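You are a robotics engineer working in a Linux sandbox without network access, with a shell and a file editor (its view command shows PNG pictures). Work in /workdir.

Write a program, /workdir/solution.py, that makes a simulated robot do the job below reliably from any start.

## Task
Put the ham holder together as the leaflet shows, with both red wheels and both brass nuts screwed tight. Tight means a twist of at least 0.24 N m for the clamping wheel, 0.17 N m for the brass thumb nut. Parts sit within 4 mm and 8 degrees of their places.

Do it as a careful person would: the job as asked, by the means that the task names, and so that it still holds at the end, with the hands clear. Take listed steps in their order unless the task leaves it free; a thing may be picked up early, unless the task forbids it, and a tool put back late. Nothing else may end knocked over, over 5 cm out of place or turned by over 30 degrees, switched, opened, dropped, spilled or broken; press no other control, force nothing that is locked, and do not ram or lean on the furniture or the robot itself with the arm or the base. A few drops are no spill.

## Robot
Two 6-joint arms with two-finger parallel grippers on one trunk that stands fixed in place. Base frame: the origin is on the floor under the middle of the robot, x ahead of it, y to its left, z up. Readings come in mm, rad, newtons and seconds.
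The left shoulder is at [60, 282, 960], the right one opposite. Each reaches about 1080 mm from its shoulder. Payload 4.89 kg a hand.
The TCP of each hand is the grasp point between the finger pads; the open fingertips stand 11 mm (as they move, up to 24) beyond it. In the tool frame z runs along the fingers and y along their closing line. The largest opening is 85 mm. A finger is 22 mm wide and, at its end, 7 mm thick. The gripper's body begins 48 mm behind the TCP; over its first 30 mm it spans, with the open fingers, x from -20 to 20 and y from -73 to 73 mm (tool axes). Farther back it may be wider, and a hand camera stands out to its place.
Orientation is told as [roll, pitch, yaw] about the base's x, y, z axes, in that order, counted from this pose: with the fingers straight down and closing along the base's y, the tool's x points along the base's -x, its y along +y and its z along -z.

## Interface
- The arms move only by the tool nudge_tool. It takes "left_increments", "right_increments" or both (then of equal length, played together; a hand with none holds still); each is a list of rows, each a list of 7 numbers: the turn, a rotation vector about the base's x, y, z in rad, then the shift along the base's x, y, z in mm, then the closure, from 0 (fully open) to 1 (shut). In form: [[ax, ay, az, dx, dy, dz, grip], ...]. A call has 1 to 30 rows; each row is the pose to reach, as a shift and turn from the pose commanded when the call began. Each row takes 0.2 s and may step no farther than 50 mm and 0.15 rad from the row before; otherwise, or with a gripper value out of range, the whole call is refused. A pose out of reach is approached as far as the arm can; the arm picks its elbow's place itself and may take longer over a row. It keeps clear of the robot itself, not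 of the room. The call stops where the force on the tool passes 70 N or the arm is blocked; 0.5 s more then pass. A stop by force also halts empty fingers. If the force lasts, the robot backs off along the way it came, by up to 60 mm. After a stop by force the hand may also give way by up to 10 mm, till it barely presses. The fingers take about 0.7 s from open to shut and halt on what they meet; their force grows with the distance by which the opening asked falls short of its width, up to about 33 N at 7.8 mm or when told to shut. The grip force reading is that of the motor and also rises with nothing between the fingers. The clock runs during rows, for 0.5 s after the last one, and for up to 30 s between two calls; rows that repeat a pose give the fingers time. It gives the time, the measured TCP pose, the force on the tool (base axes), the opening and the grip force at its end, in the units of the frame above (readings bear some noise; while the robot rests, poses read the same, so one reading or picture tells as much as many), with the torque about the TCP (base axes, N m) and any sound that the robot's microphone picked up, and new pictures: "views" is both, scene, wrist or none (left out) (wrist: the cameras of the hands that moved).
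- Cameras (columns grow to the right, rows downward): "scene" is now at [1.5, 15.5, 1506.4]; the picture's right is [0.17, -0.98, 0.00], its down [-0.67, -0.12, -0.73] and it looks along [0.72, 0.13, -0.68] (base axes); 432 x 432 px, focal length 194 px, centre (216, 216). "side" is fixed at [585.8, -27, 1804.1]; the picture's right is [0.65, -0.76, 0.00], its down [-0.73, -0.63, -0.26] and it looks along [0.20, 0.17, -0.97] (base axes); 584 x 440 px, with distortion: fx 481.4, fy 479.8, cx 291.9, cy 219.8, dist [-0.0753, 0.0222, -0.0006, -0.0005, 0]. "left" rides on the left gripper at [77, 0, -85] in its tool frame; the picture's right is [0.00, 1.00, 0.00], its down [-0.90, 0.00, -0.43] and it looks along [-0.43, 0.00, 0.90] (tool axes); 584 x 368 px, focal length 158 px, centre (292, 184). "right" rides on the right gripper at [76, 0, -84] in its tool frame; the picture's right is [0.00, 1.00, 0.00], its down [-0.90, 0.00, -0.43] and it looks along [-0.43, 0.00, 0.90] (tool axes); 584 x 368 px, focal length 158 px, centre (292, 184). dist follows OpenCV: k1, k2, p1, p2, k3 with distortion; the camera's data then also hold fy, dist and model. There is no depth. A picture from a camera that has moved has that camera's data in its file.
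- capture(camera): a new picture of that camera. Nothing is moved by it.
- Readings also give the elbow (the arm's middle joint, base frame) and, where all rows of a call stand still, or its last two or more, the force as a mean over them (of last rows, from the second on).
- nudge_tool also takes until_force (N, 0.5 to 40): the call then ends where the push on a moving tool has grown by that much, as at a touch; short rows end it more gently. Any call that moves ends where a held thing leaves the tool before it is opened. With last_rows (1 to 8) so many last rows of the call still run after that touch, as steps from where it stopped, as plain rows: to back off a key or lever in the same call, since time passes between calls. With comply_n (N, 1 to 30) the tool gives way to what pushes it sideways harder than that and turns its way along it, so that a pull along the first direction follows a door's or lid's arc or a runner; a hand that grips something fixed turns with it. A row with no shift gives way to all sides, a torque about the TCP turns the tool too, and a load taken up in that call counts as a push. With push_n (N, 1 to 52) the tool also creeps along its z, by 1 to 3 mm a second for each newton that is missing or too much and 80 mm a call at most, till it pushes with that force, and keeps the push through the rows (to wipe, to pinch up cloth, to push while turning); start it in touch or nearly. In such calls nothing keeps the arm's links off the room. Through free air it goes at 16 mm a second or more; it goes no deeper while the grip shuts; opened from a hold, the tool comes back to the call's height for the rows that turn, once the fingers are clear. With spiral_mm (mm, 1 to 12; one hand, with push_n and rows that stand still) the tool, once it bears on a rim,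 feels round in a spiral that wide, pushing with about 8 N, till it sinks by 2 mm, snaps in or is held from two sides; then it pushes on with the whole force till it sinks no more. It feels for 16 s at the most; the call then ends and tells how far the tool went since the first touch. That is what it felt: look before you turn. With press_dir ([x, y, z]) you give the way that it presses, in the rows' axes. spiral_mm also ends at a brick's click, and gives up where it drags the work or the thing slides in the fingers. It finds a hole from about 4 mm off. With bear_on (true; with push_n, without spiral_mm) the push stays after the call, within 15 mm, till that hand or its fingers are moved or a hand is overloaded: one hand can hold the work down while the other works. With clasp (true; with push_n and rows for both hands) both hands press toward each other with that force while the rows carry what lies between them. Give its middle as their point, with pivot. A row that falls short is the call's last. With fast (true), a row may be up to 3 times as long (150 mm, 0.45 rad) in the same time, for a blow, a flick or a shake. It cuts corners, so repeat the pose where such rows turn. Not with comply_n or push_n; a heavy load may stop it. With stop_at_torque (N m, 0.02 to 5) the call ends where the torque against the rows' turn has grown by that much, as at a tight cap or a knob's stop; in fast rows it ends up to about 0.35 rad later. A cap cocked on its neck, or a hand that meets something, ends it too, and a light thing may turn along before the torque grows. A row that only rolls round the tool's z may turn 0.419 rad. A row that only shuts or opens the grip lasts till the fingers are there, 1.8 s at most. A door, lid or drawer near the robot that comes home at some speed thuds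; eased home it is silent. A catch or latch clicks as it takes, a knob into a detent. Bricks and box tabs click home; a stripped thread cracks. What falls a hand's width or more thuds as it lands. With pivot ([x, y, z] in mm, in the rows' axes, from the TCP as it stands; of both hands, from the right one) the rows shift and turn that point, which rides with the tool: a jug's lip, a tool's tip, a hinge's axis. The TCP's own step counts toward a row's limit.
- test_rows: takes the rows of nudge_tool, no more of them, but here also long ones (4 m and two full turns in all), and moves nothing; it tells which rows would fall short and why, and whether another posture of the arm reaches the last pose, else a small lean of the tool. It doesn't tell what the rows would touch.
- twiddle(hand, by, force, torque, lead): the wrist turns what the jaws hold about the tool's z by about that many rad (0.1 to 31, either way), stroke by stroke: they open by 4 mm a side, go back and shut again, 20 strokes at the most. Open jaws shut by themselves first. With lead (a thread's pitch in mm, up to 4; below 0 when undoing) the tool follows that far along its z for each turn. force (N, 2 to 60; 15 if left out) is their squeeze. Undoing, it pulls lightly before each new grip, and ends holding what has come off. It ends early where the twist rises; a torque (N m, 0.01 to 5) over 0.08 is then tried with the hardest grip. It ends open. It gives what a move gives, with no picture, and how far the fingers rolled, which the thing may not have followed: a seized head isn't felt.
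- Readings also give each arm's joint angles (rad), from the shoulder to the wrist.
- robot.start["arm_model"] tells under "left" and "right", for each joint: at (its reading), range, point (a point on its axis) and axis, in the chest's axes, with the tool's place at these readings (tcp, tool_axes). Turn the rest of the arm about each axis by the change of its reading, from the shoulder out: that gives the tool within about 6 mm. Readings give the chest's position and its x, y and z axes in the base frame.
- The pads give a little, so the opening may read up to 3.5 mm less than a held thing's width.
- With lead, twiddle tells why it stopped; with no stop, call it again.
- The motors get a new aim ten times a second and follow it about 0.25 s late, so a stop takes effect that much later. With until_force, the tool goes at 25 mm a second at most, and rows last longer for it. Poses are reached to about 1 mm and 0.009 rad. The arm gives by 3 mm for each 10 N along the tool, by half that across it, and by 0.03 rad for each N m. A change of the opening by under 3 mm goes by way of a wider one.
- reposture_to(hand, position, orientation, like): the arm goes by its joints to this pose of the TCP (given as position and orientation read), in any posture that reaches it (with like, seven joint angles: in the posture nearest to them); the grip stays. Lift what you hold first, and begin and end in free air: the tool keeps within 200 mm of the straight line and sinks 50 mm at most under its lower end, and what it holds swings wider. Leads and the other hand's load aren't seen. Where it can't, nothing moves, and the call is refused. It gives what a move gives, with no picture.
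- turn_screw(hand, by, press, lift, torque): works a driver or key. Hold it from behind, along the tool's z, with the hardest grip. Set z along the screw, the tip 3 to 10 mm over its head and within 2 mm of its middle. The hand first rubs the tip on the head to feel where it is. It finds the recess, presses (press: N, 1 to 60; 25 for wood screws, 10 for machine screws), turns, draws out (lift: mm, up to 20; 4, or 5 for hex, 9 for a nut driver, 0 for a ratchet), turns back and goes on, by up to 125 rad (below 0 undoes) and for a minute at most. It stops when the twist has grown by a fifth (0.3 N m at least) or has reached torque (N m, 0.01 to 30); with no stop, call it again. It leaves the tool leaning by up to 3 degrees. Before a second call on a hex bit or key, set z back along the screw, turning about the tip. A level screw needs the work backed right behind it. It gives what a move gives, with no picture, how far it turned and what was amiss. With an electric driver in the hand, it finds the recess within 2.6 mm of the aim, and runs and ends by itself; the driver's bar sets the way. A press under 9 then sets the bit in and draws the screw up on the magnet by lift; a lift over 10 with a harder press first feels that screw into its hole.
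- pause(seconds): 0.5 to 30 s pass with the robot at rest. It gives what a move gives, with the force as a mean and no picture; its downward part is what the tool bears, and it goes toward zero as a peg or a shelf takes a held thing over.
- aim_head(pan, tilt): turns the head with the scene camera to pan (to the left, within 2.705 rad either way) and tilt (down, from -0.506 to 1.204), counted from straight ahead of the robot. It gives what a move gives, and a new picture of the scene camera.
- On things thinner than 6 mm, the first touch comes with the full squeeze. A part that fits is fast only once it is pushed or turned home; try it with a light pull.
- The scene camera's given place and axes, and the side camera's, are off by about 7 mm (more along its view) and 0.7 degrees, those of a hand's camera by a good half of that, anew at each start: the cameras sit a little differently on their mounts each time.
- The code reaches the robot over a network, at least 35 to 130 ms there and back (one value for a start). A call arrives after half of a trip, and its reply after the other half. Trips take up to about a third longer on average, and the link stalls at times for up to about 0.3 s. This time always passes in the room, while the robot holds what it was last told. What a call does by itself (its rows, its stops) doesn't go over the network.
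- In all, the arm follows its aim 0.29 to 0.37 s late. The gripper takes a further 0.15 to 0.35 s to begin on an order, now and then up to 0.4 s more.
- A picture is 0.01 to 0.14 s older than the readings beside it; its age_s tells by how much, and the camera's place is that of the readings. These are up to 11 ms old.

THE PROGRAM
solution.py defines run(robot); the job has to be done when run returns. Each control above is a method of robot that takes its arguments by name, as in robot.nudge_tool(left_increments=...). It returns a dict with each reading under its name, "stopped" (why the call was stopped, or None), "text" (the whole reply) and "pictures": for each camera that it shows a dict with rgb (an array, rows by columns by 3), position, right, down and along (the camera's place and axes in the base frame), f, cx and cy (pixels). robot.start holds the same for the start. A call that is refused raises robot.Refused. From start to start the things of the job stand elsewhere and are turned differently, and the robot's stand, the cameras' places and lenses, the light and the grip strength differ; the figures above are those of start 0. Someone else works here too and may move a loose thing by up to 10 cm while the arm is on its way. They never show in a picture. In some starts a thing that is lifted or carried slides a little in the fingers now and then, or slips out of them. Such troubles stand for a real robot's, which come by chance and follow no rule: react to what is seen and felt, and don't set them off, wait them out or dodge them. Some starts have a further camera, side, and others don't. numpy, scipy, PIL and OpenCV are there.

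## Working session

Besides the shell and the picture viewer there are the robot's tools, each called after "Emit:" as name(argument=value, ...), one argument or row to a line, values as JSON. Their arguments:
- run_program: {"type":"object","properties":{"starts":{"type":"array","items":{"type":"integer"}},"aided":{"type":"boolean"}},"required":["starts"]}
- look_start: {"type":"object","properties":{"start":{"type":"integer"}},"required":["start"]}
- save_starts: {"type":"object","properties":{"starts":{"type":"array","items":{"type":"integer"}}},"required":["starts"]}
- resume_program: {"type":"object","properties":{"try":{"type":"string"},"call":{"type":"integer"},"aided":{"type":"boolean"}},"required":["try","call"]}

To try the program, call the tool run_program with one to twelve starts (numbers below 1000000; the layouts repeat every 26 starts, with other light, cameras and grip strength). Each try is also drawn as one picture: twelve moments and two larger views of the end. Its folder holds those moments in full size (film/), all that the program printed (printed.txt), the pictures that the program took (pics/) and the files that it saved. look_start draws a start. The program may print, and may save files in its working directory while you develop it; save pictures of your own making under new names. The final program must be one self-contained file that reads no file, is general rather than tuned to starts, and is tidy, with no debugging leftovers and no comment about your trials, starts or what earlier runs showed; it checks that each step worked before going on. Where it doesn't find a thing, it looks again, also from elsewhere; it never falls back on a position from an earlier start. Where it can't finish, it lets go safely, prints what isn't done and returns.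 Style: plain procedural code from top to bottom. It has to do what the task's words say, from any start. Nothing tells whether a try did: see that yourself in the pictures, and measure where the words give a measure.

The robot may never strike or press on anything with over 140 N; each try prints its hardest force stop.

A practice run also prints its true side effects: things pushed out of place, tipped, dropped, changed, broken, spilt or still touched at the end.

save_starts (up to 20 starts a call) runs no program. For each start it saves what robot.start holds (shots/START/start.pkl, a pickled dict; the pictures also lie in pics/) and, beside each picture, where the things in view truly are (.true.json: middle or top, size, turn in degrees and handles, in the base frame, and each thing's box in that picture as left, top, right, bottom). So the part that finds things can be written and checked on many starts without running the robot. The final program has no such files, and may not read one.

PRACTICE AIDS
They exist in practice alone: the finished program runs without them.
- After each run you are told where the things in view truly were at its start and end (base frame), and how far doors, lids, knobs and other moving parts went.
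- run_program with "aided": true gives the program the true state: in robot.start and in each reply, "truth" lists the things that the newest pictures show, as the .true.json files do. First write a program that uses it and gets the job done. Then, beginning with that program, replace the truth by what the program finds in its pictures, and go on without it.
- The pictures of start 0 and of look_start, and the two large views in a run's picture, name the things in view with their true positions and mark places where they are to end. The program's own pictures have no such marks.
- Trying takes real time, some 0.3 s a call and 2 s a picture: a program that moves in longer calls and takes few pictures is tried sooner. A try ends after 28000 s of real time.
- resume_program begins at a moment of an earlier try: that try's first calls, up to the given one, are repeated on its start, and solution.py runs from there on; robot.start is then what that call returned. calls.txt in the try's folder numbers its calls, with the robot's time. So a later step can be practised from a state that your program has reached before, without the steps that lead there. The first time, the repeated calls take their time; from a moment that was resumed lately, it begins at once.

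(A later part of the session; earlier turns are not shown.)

```bash
cd /workdir && cat src/b_vision.py
```

```text
# ---------------------------------------------------------------- what the program knows

HANDS = ("left", "right")
NOMINAL_TABLE = 740.0
state = {}       # robot, newest readings, table height, camera mounts, map of the table
things = {}      # name -> dict(kind, T, hand that holds it or None, fitted)


def thing(kind, T):
    return dict(kind=kind, T=T, hand=None, fitted=False)


def report(*words):
    print(*words)


# ---------------------------------------------------------------- pictures

def camera_pose(picture):
    T = pose(picture["position"])
    T[:3, :3] = Rotation.from_matrix(np.c_[picture["right"], picture["down"], picture["along"]]).as_matrix()
    return T


def make_view(hand, picture, gap):
    told = camera_pose(picture)
    return dict(hand=hand, told=told, pose=told @ inv(state["mount"][hand]), gap=gap, f=picture["f"],
                centre=np.array([picture["cx"], picture["cy"]]) - 0.5,
                rgb=cv2.GaussianBlur(picture["rgb"].astype(np.float32), (0, 0), 0.6),
                fingers=hand_model(round(gap))["planes"][:8])


def camera_of(view):
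    return view["told"] @ state["correction"][view["hand"]]


def project(view, points):
    """Pixels of points, and whether they lie within the picture."""
    local = moved(inv(camera_of(view)), points)
    pixel = view["centre"] + view["f"] * local[..., :2] / np.maximum(local[..., 2:], 1.0)
    size = np.array(view["rgb"].shape[1::-1])
    return pixel, (local[..., 2] > 20) & (pixel > 2).all(-1) & (pixel < size - 3).all(-1)


def sample(image, pixels):
    pixels = np.asarray(pixels, np.float32)
    if pixels.ndim == 2:
        return sample(image, pixels[:, None])[:, 0]
    return cv2.remap(image, pixels[..., 0], pixels[..., 1], cv2.INTER_LINEAR, borderMode=cv2.BORDER_REPLICATE)


def behind(points, eye, solids, margin):
    """Which points the solids, grown by margin, hide from the eye."""
    hidden = np.zeros(len(points), bool)
    for planes in solids:
        a = points @ planes[:, :3].T + planes[:, 3] - margin
        b = planes[:, :3] @ eye + planes[:, 3] - margin
        s = a / (a - b + 1e-12)
        enters = np.where((a > 0) & (b <= 0), s, 0).max(1)
        leaves = np.where((a <= 0) & (b > 0), s, 1).min(1)
        hidden |= (enters < leaves) & ~((a > 0) & (b > 0)).any(1)
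    return hidden


def in_sight(view, points, own, others):
    """Which points of the thing own are in the picture and not hidden by it, the fingers or others."""
    eye = camera_of(view)[:3, 3]
    seen = project(view, points)[1]
    if not seen.any():
        return seen
    aim = unit(points[seen] - eye)
    index = np.flatnonzero(seen)
    blockers = [(view["pose"], view["fingers"], 1.0)]
    for other in [own] + [o for o in others if o is not own]:
        model = SHAPES[other["kind"]]
        middle = moved(other["T"], [0, 0, model["height"] / 2]) - eye
        near = length(np.cross(aim, middle)).min() < np.hypot(model["radius"], model["height"] / 2)
        if near and not (model["hollow"] and (other is own or own["fitted"] or own["hand"])):
            blockers.append((other["T"], model["planes"], -0.15 if other is own else -0.5))
    for T, solids, margin in blockers:
        index = index[~behind(moved(inv(T), points[index]), moved(inv(T), eye), solids, margin)]
    seen[:] = False
    seen[index] = True
    return seen


def visible_edges(view, own, others):
    """The edge samples of a thing that show in a view: rows of its model, and which are outline."""
    edges = SHAPES[own["kind"]]["edges"]
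    to_eye = moved(inv(own["T"]), camera_of(view)[:3, 3]) - edges[:, :3]
    a, b = (to_eye * edges[:, 6:9]).sum(1), (to_eye * edges[:, 9:12]).sum(1)
    rim = ~edges[:, 9:12].any(1)
    outline = np.where(rim, a > 0, a * b < 0)
    crease = (a > 0) & (b > 0) & ((edges[:, 6:9] * edges[:, 9:12]).sum(1) < 0.75)
    index = np.flatnonzero(outline | crease)
    index = index[in_sight(view, moved(own["T"], edges[index, :3]), own, others)]
    edges, outline = edges[index], outline[index]
    if outline.any() and not outline.all():
        pixel = project(view, moved(own["T"], edges[:, :3]))[0]
        apart = outline | (cKDTree(pixel[outline]).query(pixel)[0] > 3)
        edges, outline = edges[apart], outline[apart]
    return edges, outline


def match_edges(view, own, edges, span):
    """For each edge sample, the picture's edge found across it within about span pixels."""
    points = moved(own["T"], edges[:, :3])
    pixel = project(view, points)[0]
    step = project(view, points + 0.1 * edges[:, 3:6] @ own["T"][:3, :3].T)[0] - pixel
    along = unit(step)
    across = np.c_[-along[:, 1], along[:, 0]]
    s = np.arange(-span - 1.5, span + 1.51, 0.25)
    line = pixel[:, None] + s[:, None] * across[:, None]
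    profile = sum(sample(view["rgb"], line + w * along[:, None]) for w in (-0.8, 0, 0.8)) / 3
    slope, s = length(profile[:, 4:] - profile[:, :-4]), s[2:-2]
    peak = (slope[:, 1:-1] >= slope[:, 2:]) & (slope[:, 1:-1] > slope[:, :-2])
    merit = peak * np.minimum(slope[:, 1:-1], 60) * np.exp(-0.5 * (s[1:-1] / span) ** 2)
    best = merit.argmax(1) + 1
    contrast = slope[np.arange(len(best)), best] * (merit.max(1) > 0)
    share = np.clip(slope - 0.7 * contrast[:, None], 0, None) * (abs(s - s[best, None]) < 1.01)
    offset = (share * s).sum(1) / (share.sum(1) + 1e-9)
    extent = np.minimum(length(step) * 10 * edges[:, 12], 3.0)
    return dict(points=points, across=across, offset=offset, extent=extent,
                sure=np.clip((contrast - 4) / 16, 0, 1))


def slopes(view, match, frame):
    """Change of the matched samples' offsets as they shift along and turn about the axes of frame."""
    camera = camera_of(view)
    local = moved(inv(camera), match["points"])
    n = match["across"]
    grad = np.c_[n, -(n * local[:, :2]).sum(1) / local[:, 2]] * view["f"] / local[:, 2:]
    grad = grad @ camera[:3, :3].T @ frame[:3, :3]
    return np.c_[grad, np.cross(moved(inv(frame), match["points"]), grad)]


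def robust_step(J, offset, weight, stiffness, strain, scale):
    """Weighted least squares that discounts outliers, with springs to a first guess."""
    x = np.zeros(J.shape[1])
    for _ in range(8):
        w = weight / (1 + ((offset - J @ x) / scale) ** 2)
        H = J.T @ (J * w[:, None]) + np.diag(stiffness)
        x = np.linalg.solve(H, J.T @ (w * offset) - stiffness * strain)
    return x


LYING = (30, 30, 0.01, 1e-4, 1e-4, 0.5)      # freedom of a thing that lies flat: x, y, z and the turns


def fit(group, views, freedom=LYING, frame=None, spans=(6, 4, 2.5, 1.5, 1.5)):
    """Move things as one till their edges meet those in the views; returns the share of outline found."""
    frame = pose(group[0]["T"][:3, 3]) if frame is None else frame
    stiffness, strain = 1 / np.array(freedom, float) ** 2, np.zeros(6)
    quality = 0.0
    for span in spans:
        rows = []
        for view, own in product(views, group):
            edges, outline = visible_edges(view, own, things.values())
            if len(edges) > 3:
                m = match_edges(view, own, edges, span)
                rows.append(np.c_[slopes(view, m, frame), m["offset"], m["sure"], m["extent"], outline])
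        if not rows:
            return 0.0
        rows = np.vstack(rows)
        J, (offset, sure, extent, outline) = rows[:, :6], rows[:, 6:].T
        x = robust_step(J, offset, sure * extent * (0.3 + 0.7 * outline), stiffness, strain, span / 3.5)
        strain += x
        for own in group:
            own["T"] = frame @ pose(x[:3], x[3:]) @ inv(frame) @ own["T"]
        found = (abs(offset - J @ x) < 0.9) * np.minimum(2 * sure, 1)
        quality = (found * extent * outline).sum() / ((extent * outline).sum() + 5)
    return quality


def calibrate(views, spans):
    """Fit the cameras' mounts, the table's height and the places of all things to the views at once."""
    lying = list(things.values())
    size = 13 + 3 * len(lying)
    stiffness = 1 / np.array(2 * [6, 6, 10, 0.02, 0.02, 0.02] + [30] + len(lying) * [30, 30, 0.5]) ** 2
    strain = np.zeros(size)
    for span in spans:
        rows = []
        for view in views:
            first = 6 * HANDS.index(view["hand"])
            for k, own in enumerate(lying):
                edges, outline = visible_edges(view, own, lying)
                if len(edges) > 3:
                    m = match_edges(view, own, edges, span)
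                    J = np.zeros((len(edges), size))
                    J[:, first:first + 6] = -slopes(view, m, camera_of(view))
                    J[:, [13 + 3 * k, 14 + 3 * k, 12, 15 + 3 * k]] = \
                        slopes(view, m, pose(own["T"][:3, 3]))[:, [0, 1, 2, 5]]
                    rows.append(np.c_[J, m["offset"], m["sure"] * m["extent"] * (0.3 + 0.7 * outline)])
        rows = np.vstack(rows)
        x = robust_step(rows[:, :size], rows[:, -2], rows[:, -1], stiffness, strain, span / 3.5)
        strain[:13] += x[:13]
        for hand, dx in zip(HANDS, x[:12].reshape(2, 6)):
            state["correction"][hand] = state["correction"][hand] @ pose(dx[:3], dx[3:])
        state["table"] += x[12]
        for own, (dx, dy, turn) in zip(lying, x[13:].reshape(-1, 3)):
            own["T"] = pose((dx, dy, x[12])) @ own["T"] @ flat(0, 0, 0, turn)
```

```bash
cd /workdir && cat src/c_search.py
```

```text
# ---------------------------------------------------------------- searching by colour

CELL = 3.0
MAP_X, MAP_Y = np.arange(520, 1240, CELL), np.arange(-520, 940, CELL)
MAP = np.dstack([*np.meshgrid(MAP_X, MAP_Y, indexing="ij"), np.zeros((len(MAP_X), len(MAP_Y)))])


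def ramp(value, start, end):
    return np.clip((value - start) / (end - start), 0, 1)


def paint(view, corners, mask):
    """Mark in mask what a convex solid covers in the picture."""
    pixel, inside = project(view, corners)
    if inside.any():
        cv2.fillConvexPoly(mask, cv2.convexHull(np.clip(pixel, -3000, 3000).astype(np.int32)), 1)


def colours_of(view):
    """How well each pixel matches each colour, judged against the blue of the table."""
    if "colours" not in view:
        rgb = view["rgb"]
        blue = rgb[(rgb[..., 2] > 1.25 * rgb[..., 0]) & (rgb[..., 2] > 40)]
        if len(blue) > 3000:
            state["blue"][view["hand"]] = np.median(blue, 0)
        r, g, b = np.log((rgb + 8) / (state["blue"][view["hand"]] + 8)).transpose(2, 0, 1).astype(np.float32)
        warm, green, light = r - b, g - (r + b) / 2, (r + g + b) / 3
        neutral, tinted = ramp(warm, 0.12, 0.25) * ramp(warm, 0.75, 0.6), ramp(warm, 0.5, 0.7)
        glare = ramp(rgb[..., :2].min(-1), 215, 245)
        hand = np.zeros(rgb.shape[:2], np.uint8)
        for solid in hand_solids(view["gap"])[:8]:
            paint(view, moved(view["pose"], np.minimum(solid, (99, 99, 80))), hand)
        view["colours"] = dict(
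            table=ramp(warm, 0.22, 0.12) * ramp(abs(green), 0.12, 0.06),
            black=neutral * ramp(light, 0.25, -0.1), grey=neutral * ramp(light, -0.35, -0.05),
            white=neutral * ramp(light, 0, 0.25), red=ramp(green, -0.1, -0.2),
            wood=tinted * ramp(green, 0, 0.03) * ramp(green, 0.22, 0.15),
            brown=tinted * ramp(green, 0.04, 0.01) * ramp(green, -0.16, -0.1),
            brass=np.maximum(ramp(warm, 0.3, 0.5) * ramp(green, 0.08, 0.15), 0.7 * glare),
            open=1 - hand.astype(np.float32))
    return view["colours"]


def on_level(view, image, z):
    """A picture as it falls on the map at height z, and how much each cell of that counts."""
    points = MAP + (0, 0, z)
    pixel, inside = project(view, points)
    ray = camera_of(view)[:3, 3] - points
    weight = inside * sample(colours_of(view)["open"], pixel) * np.clip(100 * ray[..., 2] / (ray ** 2).sum(-1), 0, 1)
    return sample(image.astype(np.float32), pixel), weight ** 2


def unexplained(view, colour, own):
    """Where a view shows a colour that none of the other known things accounts for."""
    mask = np.zeros(view["rgb"].shape[:2], np.uint8)
    for other in things.values():
        model = SHAPES[other["kind"]]
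        if other is not own and colour in ALIKE.get(model["colour"], model["colour"]):
            for solid in model["solids"]:
                paint(view, moved(other["T"], solid), mask)
    return colours_of(view)[colour] * (1 - cv2.dilate(mask, np.ones((3, 3))))


ALIKE = {"wood": "wood brass", "white": "white grey brass", "grey": "grey white black brass",
         "black": "black grey", "brown": "brown wood"}


def top_view(model, T, x, y):
    """The height of a model's top over points of the map; -inf beside it."""
    top = np.full(x.shape, -np.inf)
    for planes in model["planes"]:
        a, b, c, d = (planes @ inv(T)).T[..., None, None]
        z = -(a * x + b * y + d) / np.where(abs(c) < 1e-6, 1e-6, c)
        upper, lower = np.where(c > -1e-6, z, np.inf).min(0), np.where(c <= -1e-6, z, -np.inf).max(0)
        top = np.maximum(top, np.where(upper > lower, upper, -np.inf))
    return top


def candidates(own, views, rest, count=3):
    """The likeliest poses of a thing that lies as rest does, by its colour and its shape from above."""
    model = SHAPES[own["kind"]]
    radius = length(moved(rest, model["corners"])[:, :2]).max()
    cells = int(radius / CELL) + 5
    x, y = np.mgrid[-cells:cells + 1, -cells:cells + 1] * CELL
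    top = np.maximum(top_view(model, rest, x, y), 0).astype(np.float32)
    around = cv2.dilate(top, np.ones((9, 9))) * (cv2.dilate(top, np.ones((3, 3))) == 0)
    weights = (top > 0) / (top > 0).sum() - 0.6 * (around > 0) / (around > 0).sum()
    level = np.round((top + around) / 8) * 8
    images = [unexplained(view, model["colour"], own) for view in views]
    layers = []
    for z in np.unique(level):
        if abs(weights[level == z]).sum() > 0.03:
            shown, weight = np.array([on_level(v, image, z) for v, image in zip(views, images)]).transpose(1, 0, 2, 3)
            layers.append(((shown * weight).sum(0) / (weight.sum(0) + 0.003), weights * (level == z)))
    period = model["period"] if tilt_of(rest) < 0.1 else 2 * np.pi
    yaws = np.arange(0, period, min(0.4, 12 / radius))
    scores = []
    for yaw in yaws:
        turn = cv2.getRotationMatrix2D((cells, cells), np.degrees(yaw), 1)
        scores.append(sum(cv2.filter2D(layer, -1, cv2.warpAffine(kernel, turn, kernel.shape))
                          for layer, kernel in layers))
    score, best_yaw = np.max(scores, 0) * state["over_table"], yaws[np.argmax(scores, 0)]
    found = []
    for _ in range(count):
        cell = np.unravel_index(score.argmax(), score.shape)
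        found.append((score[cell], flat(*MAP[cell][:2], 0, best_yaw[cell]) @ rest))
        score[length(MAP - MAP[cell]) < min(radius, 25)] = 0
    return found


def colour_share(own, views):
    """The share of a thing's surface, as the views see it, that has its colour."""
    model = SHAPES[own["kind"]]
    skin = model["skin"][::len(model["skin"]) // 300 + 1]
    points, normals = moved(own["T"], skin[:, :3]), skin[:, 3:] @ own["T"][:3, :3].T
    shown = [np.zeros(4)]
    for view in views:
        facing = points[(unit(camera_of(view)[:3, 3] - points) * normals).sum(1) > 0.3]
        pixel = project(view, facing[in_sight(view, facing, own, things.values())])[0]
        if len(pixel):
            shown.append(sample(colours_of(view)[model["colour"]], pixel))
    return np.concatenate(shown).mean()


def freedom_of(own):
    standing_round = SHAPES[own["kind"]]["period"] == ROUND and abs(own["T"][2, 2]) > 0.9
    return LYING[:5] + (1e-4,) if standing_round else LYING


def locate(own, views, rests):
    """Find a thing anywhere on the table; returns how well the best pose matches, from 0 to 1."""
    found = sorted((c for rest in rests for c in candidates(own, views, rest)), key=lambda c: -c[0])
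    best = (0.0, own["T"])
    for score, T in found[:5]:
        if score > max(0.15, 0.7 * found[0][0]):
            for flip in (0, np.pi) if own["kind"] in ("board", "post") else (0,):
                own["T"] = T @ flat(0, 0, 0, flip)
                quality = fit([own], views, freedom_of(own))
                best = max(best, (0.7 * quality + 0.3 * score, own["T"]), key=lambda b: b[0])
    own["T"] = best[1]
    return best[0]


# ---------------------------------------------------------------- the map of the table

def note_bare_table(views):
    """Add the table that views show bare to the map. What stays unexplained on it counts as an obstacle."""
    for view in views:
        shown, weight = on_level(view, cv2.erode(colours_of(view)["table"], np.ones((2, 2))), state["table"])
        state["bare"] |= (shown > 0.7) & (weight > 0.004)
    cleaned = cv2.morphologyEx(state["bare"].astype(np.uint8), cv2.MORPH_OPEN, np.ones((5, 5)))
    _, labels, stats, _ = cv2.connectedComponentsWithStats(cleaned)
    table = labels == 1 + stats[1:, cv2.CC_STAT_AREA].argmax()
    outline = cv2.convexHull(cv2.findNonZero(table.astype(np.uint8)))
    state["over_table"] = cv2.fillConvexPoly(np.zeros(table.shape, np.uint8), outline, 1) > 0


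def footprint(own):
    mask = np.zeros(MAP.shape[:2], np.uint8)
    for solid in SHAPES[own["kind"]]["solids"]:
        cells = (moved(own["T"], solid)[:, 1::-1] - MAP[0, 0, 1::-1]) / CELL
        cv2.fillConvexPoly(mask, cv2.convexHull(np.round(cells).astype(np.int32)), 1)
    return mask > 0


def map_the_rest():
    """Take whatever else stands on the table, such as the leaflet, for a steep heap over its hidden patch."""
    covered = np.any([footprint(own) for own in things.values()], 0)
    near_parts = distance_transform_edt(~covered) * CELL < 9
    depth = distance_transform_edt(~(state["bare"] | near_parts)) * CELL
    heaps = cv2.dilate((depth > 14).astype(np.uint8), np.ones((13, 13))) & (depth > 0)
    state["clear"] = state["over_table"] & (heaps == 0)
    depth[~state["over_table"] | (heaps == 0)] = 0
    points = (MAP + np.minimum(4 * depth, 300)[..., None] * (0, 0, 1))[::2, ::2][depth[::2, ::2] > 0]
    state["clutter"] = points + (0, 0, state["table"])


def at_map(image, points):
    cells = np.round((points[..., :2] - MAP[0, 0, :2]) / CELL).astype(int)
    return image[np.clip(cells[..., 0], 0, len(MAP_X) - 1), np.clip(cells[..., 1], 0, len(MAP_Y) - 1)]


def free_space(*without):
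    """For each cell of the map, the distance to the table's edge or to the nearest thing."""
    free = state["clear"].copy()
    for own in things.values():
        if not own["hand"] and not any(own is other for other in without):
            free &= ~footprint(own)
    return distance_transform_edt(free) * CELL
```

```bash
cd /workdir && cat src/d_motion.py src/e_grasps.py src/f_steps.py
```

```text
# ---------------------------------------------------------------- the arms

class Trouble(Exception):
    """A step went wrong; the message says how."""


SIDE = {"left": 1, "right": -1}
ARM_SPAN, WRIST_OFFSET, WRIST_LINK, HAND_LENGTH, FULL_GAP = 817.0, 133.0, 100.0, 242.0, 85.3


def reading(hand, name):
    return np.array(state["readings"][f"{hand}_{name}"], float)


def hand_pose(hand):
    T = pose(reading(hand, "position"))
    T[:3, :3] = Rotation.from_euler("xyz", reading(hand, "orientation")).as_matrix()
    return T


def load_of(hand):
    return next((own for own in things.values() if own["hand"] == hand), None)


def command(control, **arguments):
    reply = getattr(state["robot"], control)(**arguments)
    state["readings"].update(reply)
    for own in things.values():
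        if own["hand"]:
            own["T"] = hand_pose(own["hand"]) @ own["in_hand"]
    return reply


def look(hand):
    picture = state["robot"].capture(camera=hand)["pictures"][hand]
    return make_view(hand, picture, float(reading(hand, "finger_gap")))


def raised(T, height):
    return pose((0, 0, height)) @ T


def way(corners, step):
    """Poses along a path. The yaw is never taken the short way round, where the wrist has its stop."""
    coordinates = [np.r_[T[:3, 3], turn_of(flat(0, 0, 0, -yaw_of(T)) @ T)[:2], yaw_of(T)] for T in corners]
    poses = []
    for a, b in zip(coordinates, coordinates[1:]):
        n = int(max(length(b[:3] - a[:3]) / step, length(b[3:] - a[3:]) / 0.125)) + 1
        poses += [flat(*c[:3], c[5]) @ pose(turn=(c[3], c[4], 0)) for c in np.linspace(a, b, n + 1)[1:]]
    return poses


def move(hand, *corners, step=40, **options):
    """Move a hand along straight lines; returns why it stopped, or None."""
    poses = way([hand_pose(hand), *corners], step)
    while poses:
        here, batch, poses = hand_pose(hand), poses[:24], poses[24:]
        if length(batch[0][:3, 3] - here[:3, 3]) > 49 or length(turn_of(batch[0] @ inv(here))) > 0.148:
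            return "it fell short"
        rows = [[*turn_of(T @ inv(here)).tolist(), *(T - here)[:3, 3].tolist(), state["grip"][hand]]
                for T in batch]
        stopped = command("nudge_tool", **{f"{hand}_increments": rows}, **options)["stopped"]
        if stopped:
            return stopped
    return None


def set_opening(hand, opening):
    """Open or shut the fingers; returns the gap they come to."""
    state["grip"][hand] = float(np.clip(1 - opening / FULL_GAP, 0, 1))
    command("nudge_tool", **{f"{hand}_increments": [[0.0] * 6 + [state["grip"][hand]]] * 2})
    return float(reading(hand, "finger_gap"))


def home_in(hand, goal, tolerance=0.45, tries=4):
    """Correct the hand till it, or the underside of what it holds, stands at goal."""
    load = load_of(hand)
    point = load["in_hand"][:3, 3] if load else np.zeros(3)
    for _ in range(tries):
        here = hand_pose(hand)
        error = (moved(goal, point) - moved(here, point)) * (1, 1, 0.4)
        if length(error) < tolerance and length(turn_of(goal @ inv(here))) < 0.012:
            return
        move(hand, goal, step=10)


# ---------------------------------------------------------------- reach and room

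def arm_at(hand, H):
    """For a pose of the hand: the joints from wrist to shoulder, the reach to spare and the wrist's roll."""
    shoulder = np.array([60.0, 420.0 * SIDE[hand], 960.0])
    wrist = moved(H, [0, 0, HAND_LENGTH])
    x, y, _ = wrist - shoulder
    heading = np.arctan2(y, x) + SIDE[hand] * np.arcsin(min(1, WRIST_OFFSET / np.hypot(x, y)))
    across = np.array([-np.sin(heading), np.cos(heading), 0])
    link = unit(np.cross(across, H[:3, 2]))
    housing = wrist - WRIST_LINK * link
    forearm = housing + SIDE[hand] * WRIST_OFFSET * across
    roll = np.arctan2(-H[:3, 1] @ link, H[:3, 0] @ link)
    return [wrist, housing, forearm, shoulder], ARM_SPAN - length(forearm - shoulder), roll


def spare_reach(hand, H):
    """How much farther the arm could stretch at this pose; below 0 it is not to be used."""
    _, spare, roll = arm_at(hand, H)
    wound_up = abs(roll) > 2.9 or abs(yaw_of(H)) > 3.08 or abs(roll - yaw_of(H)) > 2
    return -100.0 if wound_up else spare - 4


def drawn_in(hand, H):
    """The pose, drawn toward the shoulder as far as is needed to reach it."""
    for _ in range(3):
        joints, spare, _ = arm_at(hand, H)
        H = pose(unit((joints[3] - joints[2]) * (1, 1, 0)) * max(0, 6 - spare)) @ H
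    return H


def obstacles(*without):
    clouds = [moved(own["T"], SHAPES[own["kind"]]["cloud"]) for own in things.values()
              if not own["hand"] and not any(own is other for other in without)]
    return np.vstack(clouds + [state["clutter"]])


def distance_to(T, model, cloud, limit=30.0):
    """The distance from a model at pose T to a cloud of points, up to limit."""
    local = moved(inv(T), cloud[cloud[:, 2] > moved(T, model["corners"])[:, 2].min() - limit])
    near = ((local > model["corners"].min(0) - limit) & (local < model["corners"].max(0) + limit)).all(1)
    if not near.any():
        return limit
    return min(limit, *(-depth_in(planes, local[near]).max() for planes in model["planes"]))


def room(hand, H, gap, cloud):
    """The least distance from the hand and its arm to a cloud of points; below 0 they meet."""
    model = hand_model(round(gap))
    if moved(H, model["corners"])[:, 2].min() < state["table"] + 0.5:
        return -1.0
    least = distance_to(H, model, cloud)
    joints = arm_at(hand, H)[0]
    for a, b in zip(joints, joints[1:]):
        lowest = min(a[2], b[2]) - 55
        high = cloud[cloud[:, 2] > lowest - 30] - a
        share = np.clip(high @ (b - a) / length(b - a) ** 2, 0, 1)
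        least = min(least, lowest - state["table"], length(high - share[:, None] * (b - a)).min(initial=99) - 55)
    return least


def travel(hand, goal, opening=None):
    """Move to goal by the lowest way that keeps clear of everything."""
    load, cloud, start = load_of(hand), obstacles(), hand_pose(hand)
    gap = max(float(reading(hand, "finger_gap")), opening or 0)

    def room_at(H):
        around_load = distance_to(H @ load["in_hand"], SHAPES[load["kind"]], cloud) if load else 30
        return min(room(hand, H, gap, cloud), around_load)

    margin = min(12 if load else 25, room_at(start) - 1.5, room_at(goal) - 1.5)
    for z in max(start[2, 3], goal[2, 3]) + np.arange(0, 300, 12):
        corners = [drawn_in(hand, raised(T, z - T[2, 3])) for T in (start, goal)] + [goal]
        corners = [T for T, before in zip(corners, [start] + corners) if abs(T - before).max() > 1e-3]
        if all(room_at(H) > margin for H in way([start, *corners], 12)):
            break
    else:
        raise Trouble("there is no free way for the hand")
    if opening is not None:
        state["grip"][hand] = 1 - opening / FULL_GAP
    stopped = move(hand, *corners, step=30 if load else 45)
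    if stopped or length((hand_pose(hand) - goal)[:3, 3]) > 6:
        raise Trouble(f"the {hand} hand did not get through: {stopped}")


# ---------------------------------------------------------------- ways to hold the parts

def grasp(x, y, z, yaw, width, tilt=0.0, twist=0.0, lean=0.0, slack=9.0, cost=0.0):
    """A grasp with the fingertips at (x, y, z) of a part, closing across yaw.

    tilt turns the hand about its closing line and lean about the line across that. With twist the
    hand comes in askew and the part swings round as the fingers shut.
    """
    hold = flat(x, y, z + 11 * np.sin(abs(tilt)), yaw) @ pose(turn=(lean, tilt, 0)) \
        @ flat(0, 0, tip_reach(width))
    take = flat(x, y, 0, twist) @ flat(-x, -y, 0) @ hold
    opening = FULL_GAP if twist else width + 2 * slack
    return dict(hold=hold, take=take, width=width, opening=opening, twist=twist,
                cost=cost + 12 * abs(tilt) + 40 * abs(twist))


def both_ways(x, y, z, yaw, width, tilts=(0,), **more):
    return [grasp(x, y, z, yaw + turn, width, np.radians(tilt), **more) for turn in (0, np.pi) for tilt in tilts]


def all_round(z, width, tilts=(0,), **more):
    return [g for yaw in np.arange(12) * np.pi / 12 for g in both_ways(0, 0, z, yaw, width, tilts, **more)]


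ACROSS, TILTS = np.pi / 2, (0, -15, 15, -30, 30, 45)
DISH_GRASPS = [grasp(59.8 * np.cos(a), 59.8 * np.sin(a), 8, a + side * ACROSS, 2, lean=side * 0.49, slack=5)
               for a in np.arange(18) * np.pi / 9 for side in (1, -1)]

# For putting a part in its place:
FITTING_GRASPS = {
    "dish": DISH_GRASPS,
    "cradle": [grasp(0, side * 61, 17, side * ACROSS, 40) for side in (1, -1)]
    + [grasp(0, side * 61, 17, -side * ACROSS, 40, cost=8) for side in (1, -1)],
    "wheel": all_round(5, 34, slack=7),
    "nut": all_round(4, 24.2, slack=7),
    "dowel": all_round(19, 12),
    "post": [grasp(-5, 0, 80, np.pi, 40), grasp(-5, 0, 80, 0, 40, cost=2)],
    "arm": [grasp(-17, 0, 3, np.pi, 40), grasp(-17, 0, 3, 0, 40, cost=2)],
    "saddle": both_ways(0, 0, 2.5, ACROSS, 28),
    "bar": both_ways(0, 0, 7, ACROSS, 28),
}


# ---------------------------------------------------------------- taking and putting

IN_FINGERS = (3, 0.3, 3, 0.003, 0.1, 0.005)      # freedom of a held part, in the hand's frame


def approach_of(own, chosen):
    """The pose from which the hand looks at a part and then goes in to take it."""
    depth = SHAPES[own["kind"]]["height"] - chosen["take"][2, 3] + 24
    return own["T"] @ chosen["take"] @ flat(0, 0, min(depth + 18, 75))


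def take(hand, own, chosen):
    """Grasp a part where a last look shows it to be."""
    travel(hand, approach_of(own, chosen), chosen["opening"])
    before = own["T"]
    quality = fit([own], [look(hand)], freedom_of(own))
    report("  seen", quality, (own["T"] - before)[:3, 3])
    if quality < 0.55 or length((own["T"] - before)[:3, 3]) > 8:
        raise Trouble("it is not where it was")
    home_in(hand, approach_of(own, chosen), 0.7, 2)
    goal = own["T"] @ chosen["take"]
    if move(hand, goal, step=8, until_force=5):
        raise Trouble("the fingers met something")
    home_in(hand, goal, 0.7, 2)
    gap = set_opening(hand, 0)
    here = hand_pose(hand)
    report("  gap", gap, reading(hand, "grip_force"), reading(hand, "ft_force"))
    if not -3.5 < gap - chosen["width"] < 3:
        raise Trouble("the fingers did not get it")
    slide = (inv(here) @ goal)[0, 3] * (not chosen["twist"])
    T = here @ flat(slide, 0, 0) @ inv(chosen["hold"])
    own["T"] = flat(T[0, 3], T[1, 3], own["T"][2, 3], yaw_of(T))
    before = own["T"]
    quality = fit([own], [look(hand)], freedom_of(own), spans=(3, 2, 1.5))
    report("  in fingers", quality, (own["T"] - before)[:3, 3], np.degrees(yaw_of(own["T"] @ inv(before))))
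    own.update(hand=hand, in_hand=inv(here) @ own["T"], gap=gap)


def check_hold(own, view):
    """Find how the part sits in the fingers now."""
    before = own["T"]
    here = hand_pose(own["hand"])
    quality = fit([own], [view], IN_FINGERS, here, spans=(4, 2.5, 1.5, 1.5))
    change = inv(here) @ own["T"] @ inv(before) @ here
    report("  hold", quality, change[:3, 3], np.degrees(turn_of(change)), reading(own["hand"], "finger_gap"))
    own["in_hand"] = inv(here) @ own["T"]


def release(hand, opening):
    own = load_of(hand)
    if own:
        own["hand"] = None
    set_opening(hand, opening)
```

```bash
cd /workdir && cat build.py hook.py xc.py dev.py show.py; cat t8.py; cat x3.py; cat x4.py
```

```text
import sys,glob,base64,zlib
src=''.join(open(f).read() for f in sorted(glob.glob('/workdir/src/[a-y]_*.py')))
if len(sys.argv)>1:
    src+=open('/workdir/hook.py').read()
    src+='BLOB=%r\n'%(base64.b64encode(zlib.compress(open(sys.argv[2],'rb').read())) if len(sys.argv)>2 else None)
    src+=open('/workdir/xc.py').read()+open(sys.argv[1]).read()
open('/workdir/solution.py','w').write(src);compile(src,'s','exec');print(len(src.split('\n')),'lines')


# ================================================================ DEV ONLY
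import pickle, base64, zlib, time as _time
np.set_printoptions(suppress=True, precision=2, linewidth=170)
KIND={'ham holder board':'board','fat dish':'dish','ham cradle':'cradle','wooden post':'post','dowel':'dowel','cross arm':'arm','hoof saddle':'saddle','clamp bar':'bar','clamping wheel':'wheel','brass thumb nut':'nut','dowel holder':'holder'}
DEV=dict(n=0,views=[],truth=None,t0=_time.time())
def true_things(tr):
    out={}
    for t in tr:
        if t['name'] not in KIND: continue
        k=KIND[t['name']];n=k
        if k in('wheel','nut'): n=k+('2' if k+'1' in out else '1')
        T=flat(*t['centre'][:2],t['foot_top_z'][0],np.radians(t['yaw']))
        if k=='arm':T=T@flat(10.5,0,0)
        out[n]=thing(k,T)
    return out
def report(*words):
    print(f"[{DEV['n']} t={state['readings']['time_s']:.0f} r={_time.time()-DEV['t0']:.0f}]",*[round(float(w),2) if isinstance(w,(float,np.floating)) else w for w in words])
class Spy:
    def __init__(s,r): s.r=r; s.start=r.start; s.Refused=r.Refused
    def __getattr__(s,name):
        def f(**kw):
            DEV['n']+=1
            rep=getattr(s.r,name)(**kw)
            if rep.get('truth'): DEV['truth']=rep['truth']
            if name=='capture':
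                c=kw['camera'];p=dict(rep['pictures'][c]);rgb=p.pop('rgb')
                DEV['views'].append(dict(n=DEV['n'],cam=c,pic=p,png=cv2.imencode('.png',rgb)[1].tobytes(),gap=state['readings'].get(c+'_finger_gap'),things=pickle.dumps(things),cal=pickle.dumps((state.get('correction'),state.get('table'))),truth=rep.get('truth')))
            elif rep.get('stopped') or name in('twiddle',) or 'push_n' in kw:
                t=rep['text'];print('     >>',name,{k:v for k,v in kw.items() if 'increments' not in k},'|',rep.get('stopped'),'|',[l for l in t.split('\n') if not l.startswith(('left_','right_','chest','time_s','head'))][:6])
            return rep
        return f
def checkpoint(tag):
    st={k:v for k,v in state.items() if k not in('robot','readings','views')}
    pickle.dump((st,things,DEV['n']),open(f'cp_{tag}.pkl','wb'));print('CHECKPOINT',tag,DEV['n'])
def restore(robot,blob):
    st,th,n=pickle.loads(zlib.decompress(base64.b64decode(blob)));state.update(st);things.update(th);DEV['n']=n
    state['robot']=Spy(robot);state['readings']=dict(robot.start)
    if 'left_position' not in robot.start: state['readings'].update(robot.pause(seconds=0.5));DEV['n']+=1
def dump():
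    pickle.dump((DEV['views'],state['mount']),open('views.pkl','wb'))
def best_grasp(hand,own,goal,lift):
    cloud=obstacles(own);res=[]
    for g in FITTING_GRASPS[own['kind']]:
        P=own['T']@g['take'];goals=[goal]
        if SHAPES[own['kind']]['period']==ROUND: goals=[flat(*goal[:3,3],yaw_of(own['T']))]
        elif SHAPES[own['kind']]['period']==np.pi: goals=[goal,goal@flat(0,0,0,np.pi)]
        for G in goals:
            Q=G@g['hold']
            s=min(spare_reach(hand,x) for x in(P,approach_of(own,g),Q,raised(Q,lift)))
            if s<0: continue
            r=min(room(hand,P,g['opening'],cloud),room(hand,P,g['width'],cloud))
            r2=room(hand,Q,g['opening'],cloud)
            res.append((g['cost']-min(r,12)-min(r2,5)-min(s,20)/4+abs(yaw_of(P))+abs(yaw_of(Q)),r,r2,s,g,G))
    b=min(res,key=lambda r:r[0]);report('grasp',b[:4],np.degrees(yaw_of(own['T']@b[4]['take'])));return b[4],b[5]
def tr(name):
    return [(t['centre'],t['yaw'],t['tilt'],t['foot_top_z']) for t in DEV['truth'] if KIND.get(t['name'])==name]
def fitpart(name,goal,entry,final=True):
    own=things[name];hand='left'
    for k in range(3):
        g,G=best_grasp(hand,own,goal,entry+10)
        try: take(hand,own,g);break
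        except Trouble as t:
            report(t);move(hand,drawn_in(hand,raised(hand_pose(hand),100)));v=look(hand)
            own['T']=min((t for t in true_things(DEV['truth']).values() if t['kind']==own['kind']),key=lambda t:length((t['T']-own['T'])[:3,3]))['T'];own['T'][2,3]+=state['table']-740
    move(hand,raised(hand_pose(hand),25),step=10)
    check_hold(own,look(hand))
    travel(hand,raised(G,entry+6)@inv(own['in_hand']))
    v=look(hand);check_hold(own,v)
    B=things['board'];b0=B['T'];q=fit([B],[v],spans=(2.5,1.5));report('  board',q,(B['T']-b0)[:3,3]);B['T']=b0
    home_in(hand,raised(G,entry+3)@inv(own['in_hand']))
    report('  hover err',(own['T']-G)[:3,3],np.degrees(turn_of(own['T']@inv(G))))
    st=move(hand,raised(hand_pose(hand),G[2,3]-own['T'][2,3]-3),step=3,until_force=4)
    report('  down err',(own['T']-G)[:3,3],reading(hand,'ft_force'),reading(hand,'torque'))
    v=look(hand);check_hold(own,v)
    if final:
        release(hand,g['opening']);move(hand,drawn_in(hand,hand_pose(hand)@flat(0,0,50)),step=15)
        own['T']=G;q=fit([own],[look(hand)],freedom_of(own));report('  placed',q,(own['T']-G)[:3,3],np.degrees(yaw_of(own['T']@inv(G))),tr(own['kind']))
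    return G
"""offline helpers"""
import glob,pickle,time,json,sys
import numpy as np
np.set_printoptions(suppress=True,precision=2,linewidth=170)
exec(''.join(open(f).read() for f in sorted(glob.glob('/workdir/src/[a-y]_*.py'))))
KIND={'ham holder board':'board','fat dish':'dish','ham cradle':'cradle','wooden post':'post','dowel':'dowel','cross arm':'arm','hoof saddle':'saddle','clamp bar':'bar','clamping wheel':'wheel','brass thumb nut':'nut','dowel holder':'holder'}
def true_things(tr):
    out={}
    for t in tr:
        if t['name'] not in KIND: continue
        k=KIND[t['name']];n=k
        if k in('wheel','nut'): n=k+('2' if k+'1' in out else '1')
        T=flat(*t['centre'][:2],t['foot_top_z'][0],np.radians(t['yaw']))
        if k=='arm':T=T@flat(10.5,0,0)
        out[n]=thing(k,T)
    return out
def init_from_start(st):
    state['mount']={};state['correction']={h:np.eye(4) for h in HANDS};state['table']=740.
    for h in HANDS:
        T=pose(st[h+'_position']);T[:3,:3]=Rotation.from_euler('xyz',st[h+'_orientation']).as_matrix()
        state['mount'][h]=inv(T)@camera_pose(st['pictures'][h])
def overlay(view,k=3,ts=None,fingers=False):
    im=cv2.resize(view['rgb'].clip(0,255).astype(np.uint8),None,fx=k,fy=k,interpolation=cv2.INTER_CUBIC)
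    al=[t for t in things.values() if t['T'] is not None]
    for t in (ts or al):
        e,o=visible_edges(view,t,al)
        if len(e):
            for p,oo in zip(project(view,moved(t['T'],e[:,:3]))[0],o):
                cv2.circle(im,tuple(np.round((p+.5)*k-.5).astype(int)),1,(0,255,0) if oo else (0,255,255),-1)
    if fingers:
        for s in hand_solids(fingers)[:8]:
            e=hull_edges(s,1.5);p,ok=project(view,moved(view['pose'],e[:,:3]))
            for q in p[ok]: cv2.circle(im,tuple(np.round((q+.5)*k-.5).astype(int)),1,(255,0,255),-1)
    return np.ascontiguousarray(im[...,::-1])

def start_truth(s):
    seen={}
    for f in glob.glob(f'/workdir/shots/{s}/pics/*.true.json'):
        for t in json.load(open(f))['things']: seen[(t['name'],tuple(t['centre']))]=t
    return list(seen.values())
"""show.py run idx... : overlay of the state *after* fit (things at next capture not known) """
exec(open('dev.py').read())
def load_views(run):
    D,m=pickle.load(open(glob.glob(f'/workdir/runs/{int(run):03d}_*/views.pkl')[0],'rb'));state['mount']=m
    return D
def view_of(d,setup=True):
    if setup:
        things.clear();things.update(pickle.loads(d['things']));state['correction'],state['table']=pickle.loads(d['cal'])
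    p=dict(d['pic'],rgb=cv2.imdecode(np.frombuffer(d['png'],np.uint8),-1))
    return make_view(d['cam'],p,d['gap'])
if __name__=='__main__':
    D=load_views(sys.argv[1]);ns=[int(a) for a in sys.argv[2:] if a.isdigit()];print([d['n'] for d in D])
    full='full' in sys.argv;ims=[]
    for d in D:
        if d['n'] in ns:
            v=view_of(d);k=2 if full else 3
            im=overlay(v,k) if 'raw' not in sys.argv else cv2.resize(v['rgb'].astype(np.uint8)[...,::-1],None,fx=k,fy=k,interpolation=cv2.INTER_CUBIC)
            im=np.ascontiguousarray(im if full else im[100*k:310*k,192*k:392*k]);cv2.putText(im,str(d['n']),(5,25),0,.9,(255,255,255),2);ims.append(im)
    c=(2 if len(ims)>2 else 1) if full else 3
    while len(ims)%c and len(ims)>c: ims.append(ims[0]*0)
    im=np.vstack([np.hstack(ims[i:i+c]) for i in range(0,len(ims),c)])
    if im.shape[1]>1900: im=cv2.resize(im,None,fx=.75,fy=.75,interpolation=cv2.INTER_AREA)
    cv2.imwrite('v/a.png',im)
exec(open('show.py').read().split("if __name__")[0])
ORDER=['board','dish','holder','arm','post','saddle','cradle','bar','wheel1','wheel2','nut1','nut2']
def errs(TT):
    r=[]
    for n,t in things.items():
        u=min((u for u in TT.values() if u['kind']==t['kind']),key=lambda u:length((u['T']-t['T'])[:2,3]))
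        e=length((u['T']-t['T'])[:2,3]);a=np.degrees(wrap(yaw_of(u['T'])-yaw_of(t['T']),SHAPES[t['kind']]['period']))
        r.append(f"{n}:{e:.0f}/{a:.0f}({Q.get(n,0):.2f})")
    return ' '.join(r)
for s in [int(a) for a in sys.argv[1:]]:
    D,m=pickle.load(open(f'runs/011_start{s}/views.pkl','rb'));state['mount']=m
    V=[view_of(d) for d in D[:8]];things.clear();TT=true_things(start_truth(s))
    state['blue']={};state['bare']=np.zeros(MAP.shape[:2],bool);Q={}
    t0=time.time();note_bare_table(V)
    for n in ORDER:
        own=thing(n.rstrip('12'),np.eye(4));Q[n],own['T']=candidates(own,V,flat(0,0,state['table']),1)[0];things[n]=own
    print(s,'coarse',round(time.time()-t0,1),errs(TT))
    calibrate(V,(8,6,4,2.5,1.5))
    for n in ORDER: Q[n]=locate(things[n],V,[flat(0,0,state['table'])])
    print(s,'fine  ',round(time.time()-t0,1),errs(TT),state['table'])
    state['bare'][:]=False;note_bare_table(V);map_the_rest()
    im=np.dstack([state['bare']*160,state['clear']*90,np.any([footprint(t) for t in things.values()],0)*255]).astype(np.uint8)
    for p in state['clutter']: im[int((p[0]-520)/3),int((p[1]+520)/3)]=255
    cv2.imwrite(f'v/map{s}.png',im[::-1,::-1])
def at(x,y,z,yaw,roll=0,pitch=0): return pose((x,y,z),(roll,pitch,0))@flat(0,0,0,yaw)
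def run(robot):
    state.update(robot=Spy(robot),readings=dict(robot.start),grip={h:0.0 for h in HANDS},clutter=np.zeros((0,3)),table=740.,correction={h:np.eye(4) for h in HANDS})
    state['mount']={h:inv(hand_pose(h))@camera_pose(robot.start['pictures'][h]) for h in HANDS}
    try:
        for h,P in (('right',at(760,-260,960,-0.8,-0.3)),('right',at(940,-130,960,0,0,-0.4)),('right',at(780,-20,960,0.9,0.3)),('right',flat(520,-300,1020,0)),
          ('left',at(780,120,960,-0.9,-0.3)),('left',at(930,220,960,0,0,-0.4)),('left',at(700,300,960,0.3,0,0.2)),('left',at(930,500,960,0,0,-0.4)),('left',at(780,620,960,0.9,0.3))):
            st=move(h,P,step=45);report(h,st,(hand_pose(h)-P)[:3,3],spare_reach(h,P))
            if P[0,3]>600:look(h)
        things.update(true_things(DEV['truth']))
        for t in things.values(): t['fitted']=True
        c=things['holder']['T'][:3,3]
        for yaw in (2.2,0,-2.2):
            P=at(c[0],c[1],845,yaw)@flat(40,0,0)@pose(turn=(0,-0.2,0))
            try: travel('left',P);look('left')
            except Trouble as t: report(t)
    finally: dump()
def at(x,y,z,yaw,roll=0,pitch=0): return pose((x,y,z),(roll,pitch,0))@flat(0,0,0,yaw)
def run(robot):
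    state.update(robot=Spy(robot),readings=dict(robot.start),grip={h:0.0 for h in HANDS})
    h='left';aim=hand_pose(h)
    def go(P,step=45,extra=0):
        nonlocal aim
        ps=way([aim,P],step)+[P]*extra
        command('nudge_tool',left_increments=[[*turn_of(T@inv(aim)).tolist(),*(T-aim)[:3,3].tolist(),0.] for T in ps]);aim=P
    def err(tag):
        H=hand_pose(h);print(tag,state['readings']['time_s'],(H-aim)[:3,3],np.degrees(turn_of(H@inv(aim))))
    for P in (at(780,120,960,-0.9,-0.3),at(930,220,960,0,0,-0.4),at(700,300,960,0.3,0,0.2),at(850,450,960,0)):
        go(P);err('fast')
        for k in range(3): command('pause',seconds=0.5);err('   pause')
    for d in [(0,0,-3)]*4+[(0.5,0,0)]*6+[(0,0.5,0)]*6+[(0,-0.5,0)]*4:
        go(pose(d)@aim);err(f'small {d}')
    for k in range(2):
        go(pose((0,0,-30))@aim,step=10);err('down30');command('pause',seconds=0.5);err('   pause')
    go(pose((-100,0,60))@aim,extra=2);err('extra2');command('pause',seconds=0.5);err('   pause')
    go(pose((0,100,0))@aim,extra=4);err('extra4');command('pause',seconds=0.5);err('   pause')
```

View /workdir/start0/pics/000_side.png

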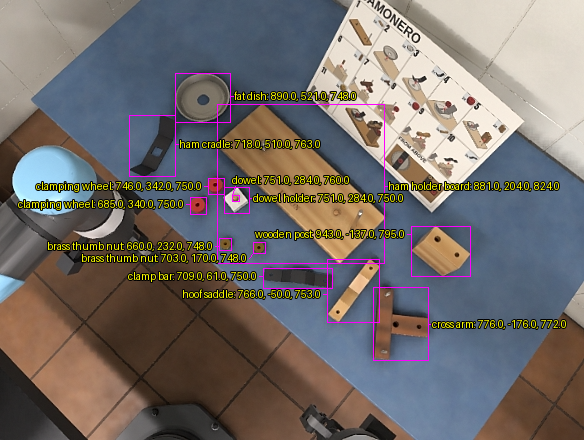

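```bash
cd /workdir && cat x1.py x2.py; ls v | head -80; python3 -c "
import cv2,numpy as np
ims=[cv2.imread(f'v/map{s}.png') for s in (1,2,4,11,12,15)]
im=np.vstack([np.hstack(ims[:3]),np.hstack(ims[3:])]);cv2.imwrite('v/a.png',im);print(im.shape)"
```

```text
def best_grasp(hand,own,goal,lift):
    cloud=obstacles(own);res=[]
    for g in FITTING_GRASPS[own['kind']]:
        P=own['T']@g['take'];goals=[goal]
        if SHAPES[own['kind']]['period']==ROUND: goals=[flat(*goal[:3,3],yaw_of(own['T']))]
        elif SHAPES[own['kind']]['period']==np.pi: goals=[goal,goal@flat(0,0,0,np.pi)]
        for G in goals:
            Q=G@g['hold']
            s=min(spare_reach(hand,x) for x in(P,approach_of(own,g),Q,raised(Q,lift)))
            if s<0: continue
            r=min(room(hand,P,g['opening'],cloud),room(hand,P,g['width'],cloud))
            r2=room(hand,Q,g['opening'],cloud)
            res.append((g['cost']-min(r,12)-min(r2,5)-min(s,20)/4+abs(yaw_of(P))+abs(yaw_of(Q)),r,r2,s,g,G))
    b=min(res,key=lambda r:r[0]);report('grasp',b[:4],np.degrees(yaw_of(own['T']@b[4]['take'])));return b[4],b[5]
def tr(name):
    return [(t['centre'],t['yaw'],t['tilt'],t['foot_top_z']) for t in DEV['truth'] if KIND.get(t['name'])==name]
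def fitpart(name,goal,entry,final=True):
    own=things[name];hand='left'
    for k in range(3):
        g,G=best_grasp(hand,own,goal,entry+10)
        try: take(hand,own,g);break
        except Trouble as t:
            report(t);move(hand,drawn_in(hand,raised(hand_pose(hand),100)));v=look(hand)
            own['T']=min((t for t in true_things(DEV['truth']).values() if t['kind']==own['kind']),key=lambda t:length((t['T']-own['T'])[:3,3]))['T'];own['T'][2,3]+=state['table']-740
    move(hand,raised(hand_pose(hand),25),step=10)
    check_hold(own,look(hand))
    travel(hand,raised(G,entry+6)@inv(own['in_hand']))
    v=look(hand);check_hold(own,v)
    B=things['board'];b0=B['T'];q=fit([B],[v],spans=(2.5,1.5));report('  board',q,(B['T']-b0)[:3,3]);B['T']=b0
    home_in(hand,raised(G,entry+3)@inv(own['in_hand']))
    report('  hover err',(own['T']-G)[:3,3],np.degrees(turn_of(own['T']@inv(G))))
    st=move(hand,raised(hand_pose(hand),G[2,3]-own['T'][2,3]-3),step=3,until_force=4)
    report('  down err',(own['T']-G)[:3,3],reading(hand,'ft_force'),reading(hand,'torque'))
    v=look(hand);check_hold(own,v)
    if final:
        release(hand,g['opening']);move(hand,drawn_in(hand,hand_pose(hand)@flat(0,0,50)),step=15)
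        own['T']=G;q=fit([own],[look(hand)],freedom_of(own));report('  placed',q,(own['T']-G)[:3,3],np.degrees(yaw_of(own['T']@inv(G))),tr(own['kind']))
    return G
def run(robot):
    state.update(robot=Spy(robot),readings=dict(robot.start),grip={h:0.0 for h in HANDS},clutter=np.zeros((0,3)),table=740.,correction={h:np.eye(4) for h in HANDS})
    state['mount']={h:inv(hand_pose(h))@camera_pose(robot.start['pictures'][h]) for h in HANDS}
    things.update(true_things(robot.start['truth']))
    for t in things.values(): t['fitted']=True
    try:
        V=[]
        def at(x,y,z,yaw,roll=0,pitch=0): return pose((x,y,z),(roll,pitch,0))@flat(0,0,0,yaw)
        for h,P in (('right',at(780,-120,950,0.5,0.35)),('right',at(920,-120,950,-0.6,-0.2,-0.35)),('right',flat(500,-400,1000,0)),('left',at(780,150,950,-0.7,-0.35)),('left',at(800,300,850,0.0,0,-0.3)),('left',flat(760,280,840,1.4)),('left',at(850,480,900,0.5,0.35))):
            travel(h,P)
            if P[0,3]>600:V.append(look(h))
        calibrate(V,(10,8,6,4,2.5,1.5,1.5))
        for h in HANDS: report(h,state['correction'][h][:3,3],np.degrees(turn_of(state['correction'][h])),state['table'])
        checkpoint('cal')
        B=things['board']['T']
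        fitpart('dish',B@flat(BOSS_X,0,24),21);checkpoint('dish')
        fitpart('cradle',B@flat(BOSS_X,0,27),18);checkpoint('cradle')
        fitpart('wheel1',B@flat(BOSS_X,0,31),14,False);checkpoint('wheel')
    finally: dump()
def roll(hand,by,rate=0.41,first=(),dz=0,**kw):
    n=int(abs(by)/rate)+1;axis=hand_pose(hand)[:3,2]
    rows=[[0.]*6+[g] for g in first]+[[*(axis*by*(i+1)/n).tolist(),0,0,dz*(i+1)/n,state['grip'][hand]] for i in range(n)]
    r=command('nudge_tool',**{hand+'_increments':rows},**kw)
    H=hand_pose(hand)
    report('roll',by,H[:3,3],reading(hand,'orientation')*57.3,'q6',reading(hand,'joint angles')[-1],'F',reading(hand,'ft_force'),'T',reading(hand,'torque'),reading(hand,'finger_gap'),reading(hand,'grip_force'),r['stopped'],r.get('sound'))
    return r
def run(robot):
    restore(robot,BLOB);h='left';own=things['wheel1'];own['hand']=None
    try:
        H0=hand_pose(h);report('start',H0[:3,3])
        done=0
        for k in range(12):
            q=reading(h,'joint angles')[-1];state['grip'][h]=1.0
            r=roll(h,-2.85-q,first=[1.0],stop_at_torque=0.12)
            done+=q-reading(h,'joint angles')[-1];report('done',done)
            if r['stopped']:break
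            state['grip'][h]=1-44/85.3
            try: roll(h,2.85-reading(h,'joint angles')[-1],first=[state['grip'][h]],dz=H0[2,3]-done*1.25/6.283-.5-hand_pose(h)[2,3])
            except robot.Refused as e:
                print('refused',e);roll(h,2.85-reading(h,'joint angles')[-1],first=[state['grip'][h]])
                move(h,raised(hand_pose(h),H0[2,3]-done*1.25/6.283-.5-hand_pose(h)[2,3]))
        look(h);report(tr('wheel'));checkpoint('snug')
        for k in range(24):
            r=roll(h,-0.06)
            if 'crack' in r['text']: print(r['text'])
        look(h);report(tr('wheel'),tr('board'))
    finally: dump()
a.png
b.png
c.png
cal1.pkl
cal11.pkl
cal12.pkl
cal15.pkl
cal2.pkl
cal20.pkl
cal21.pkl
cal23.pkl
cal4.pkl
cal7.pkl
cal8.pkl
cal9.pkl
col.pkl
leaf.png
m14.png
m19.png
m2.png
m21.png
m26.png
m30.png
m37.png
m4.png
m42.png
m5.png
m9.png
map1.png
map11.png
map12.png
map15.png
map2.png
map4.png
o1.txt
o2.txt
(480, 1461, 3)
```

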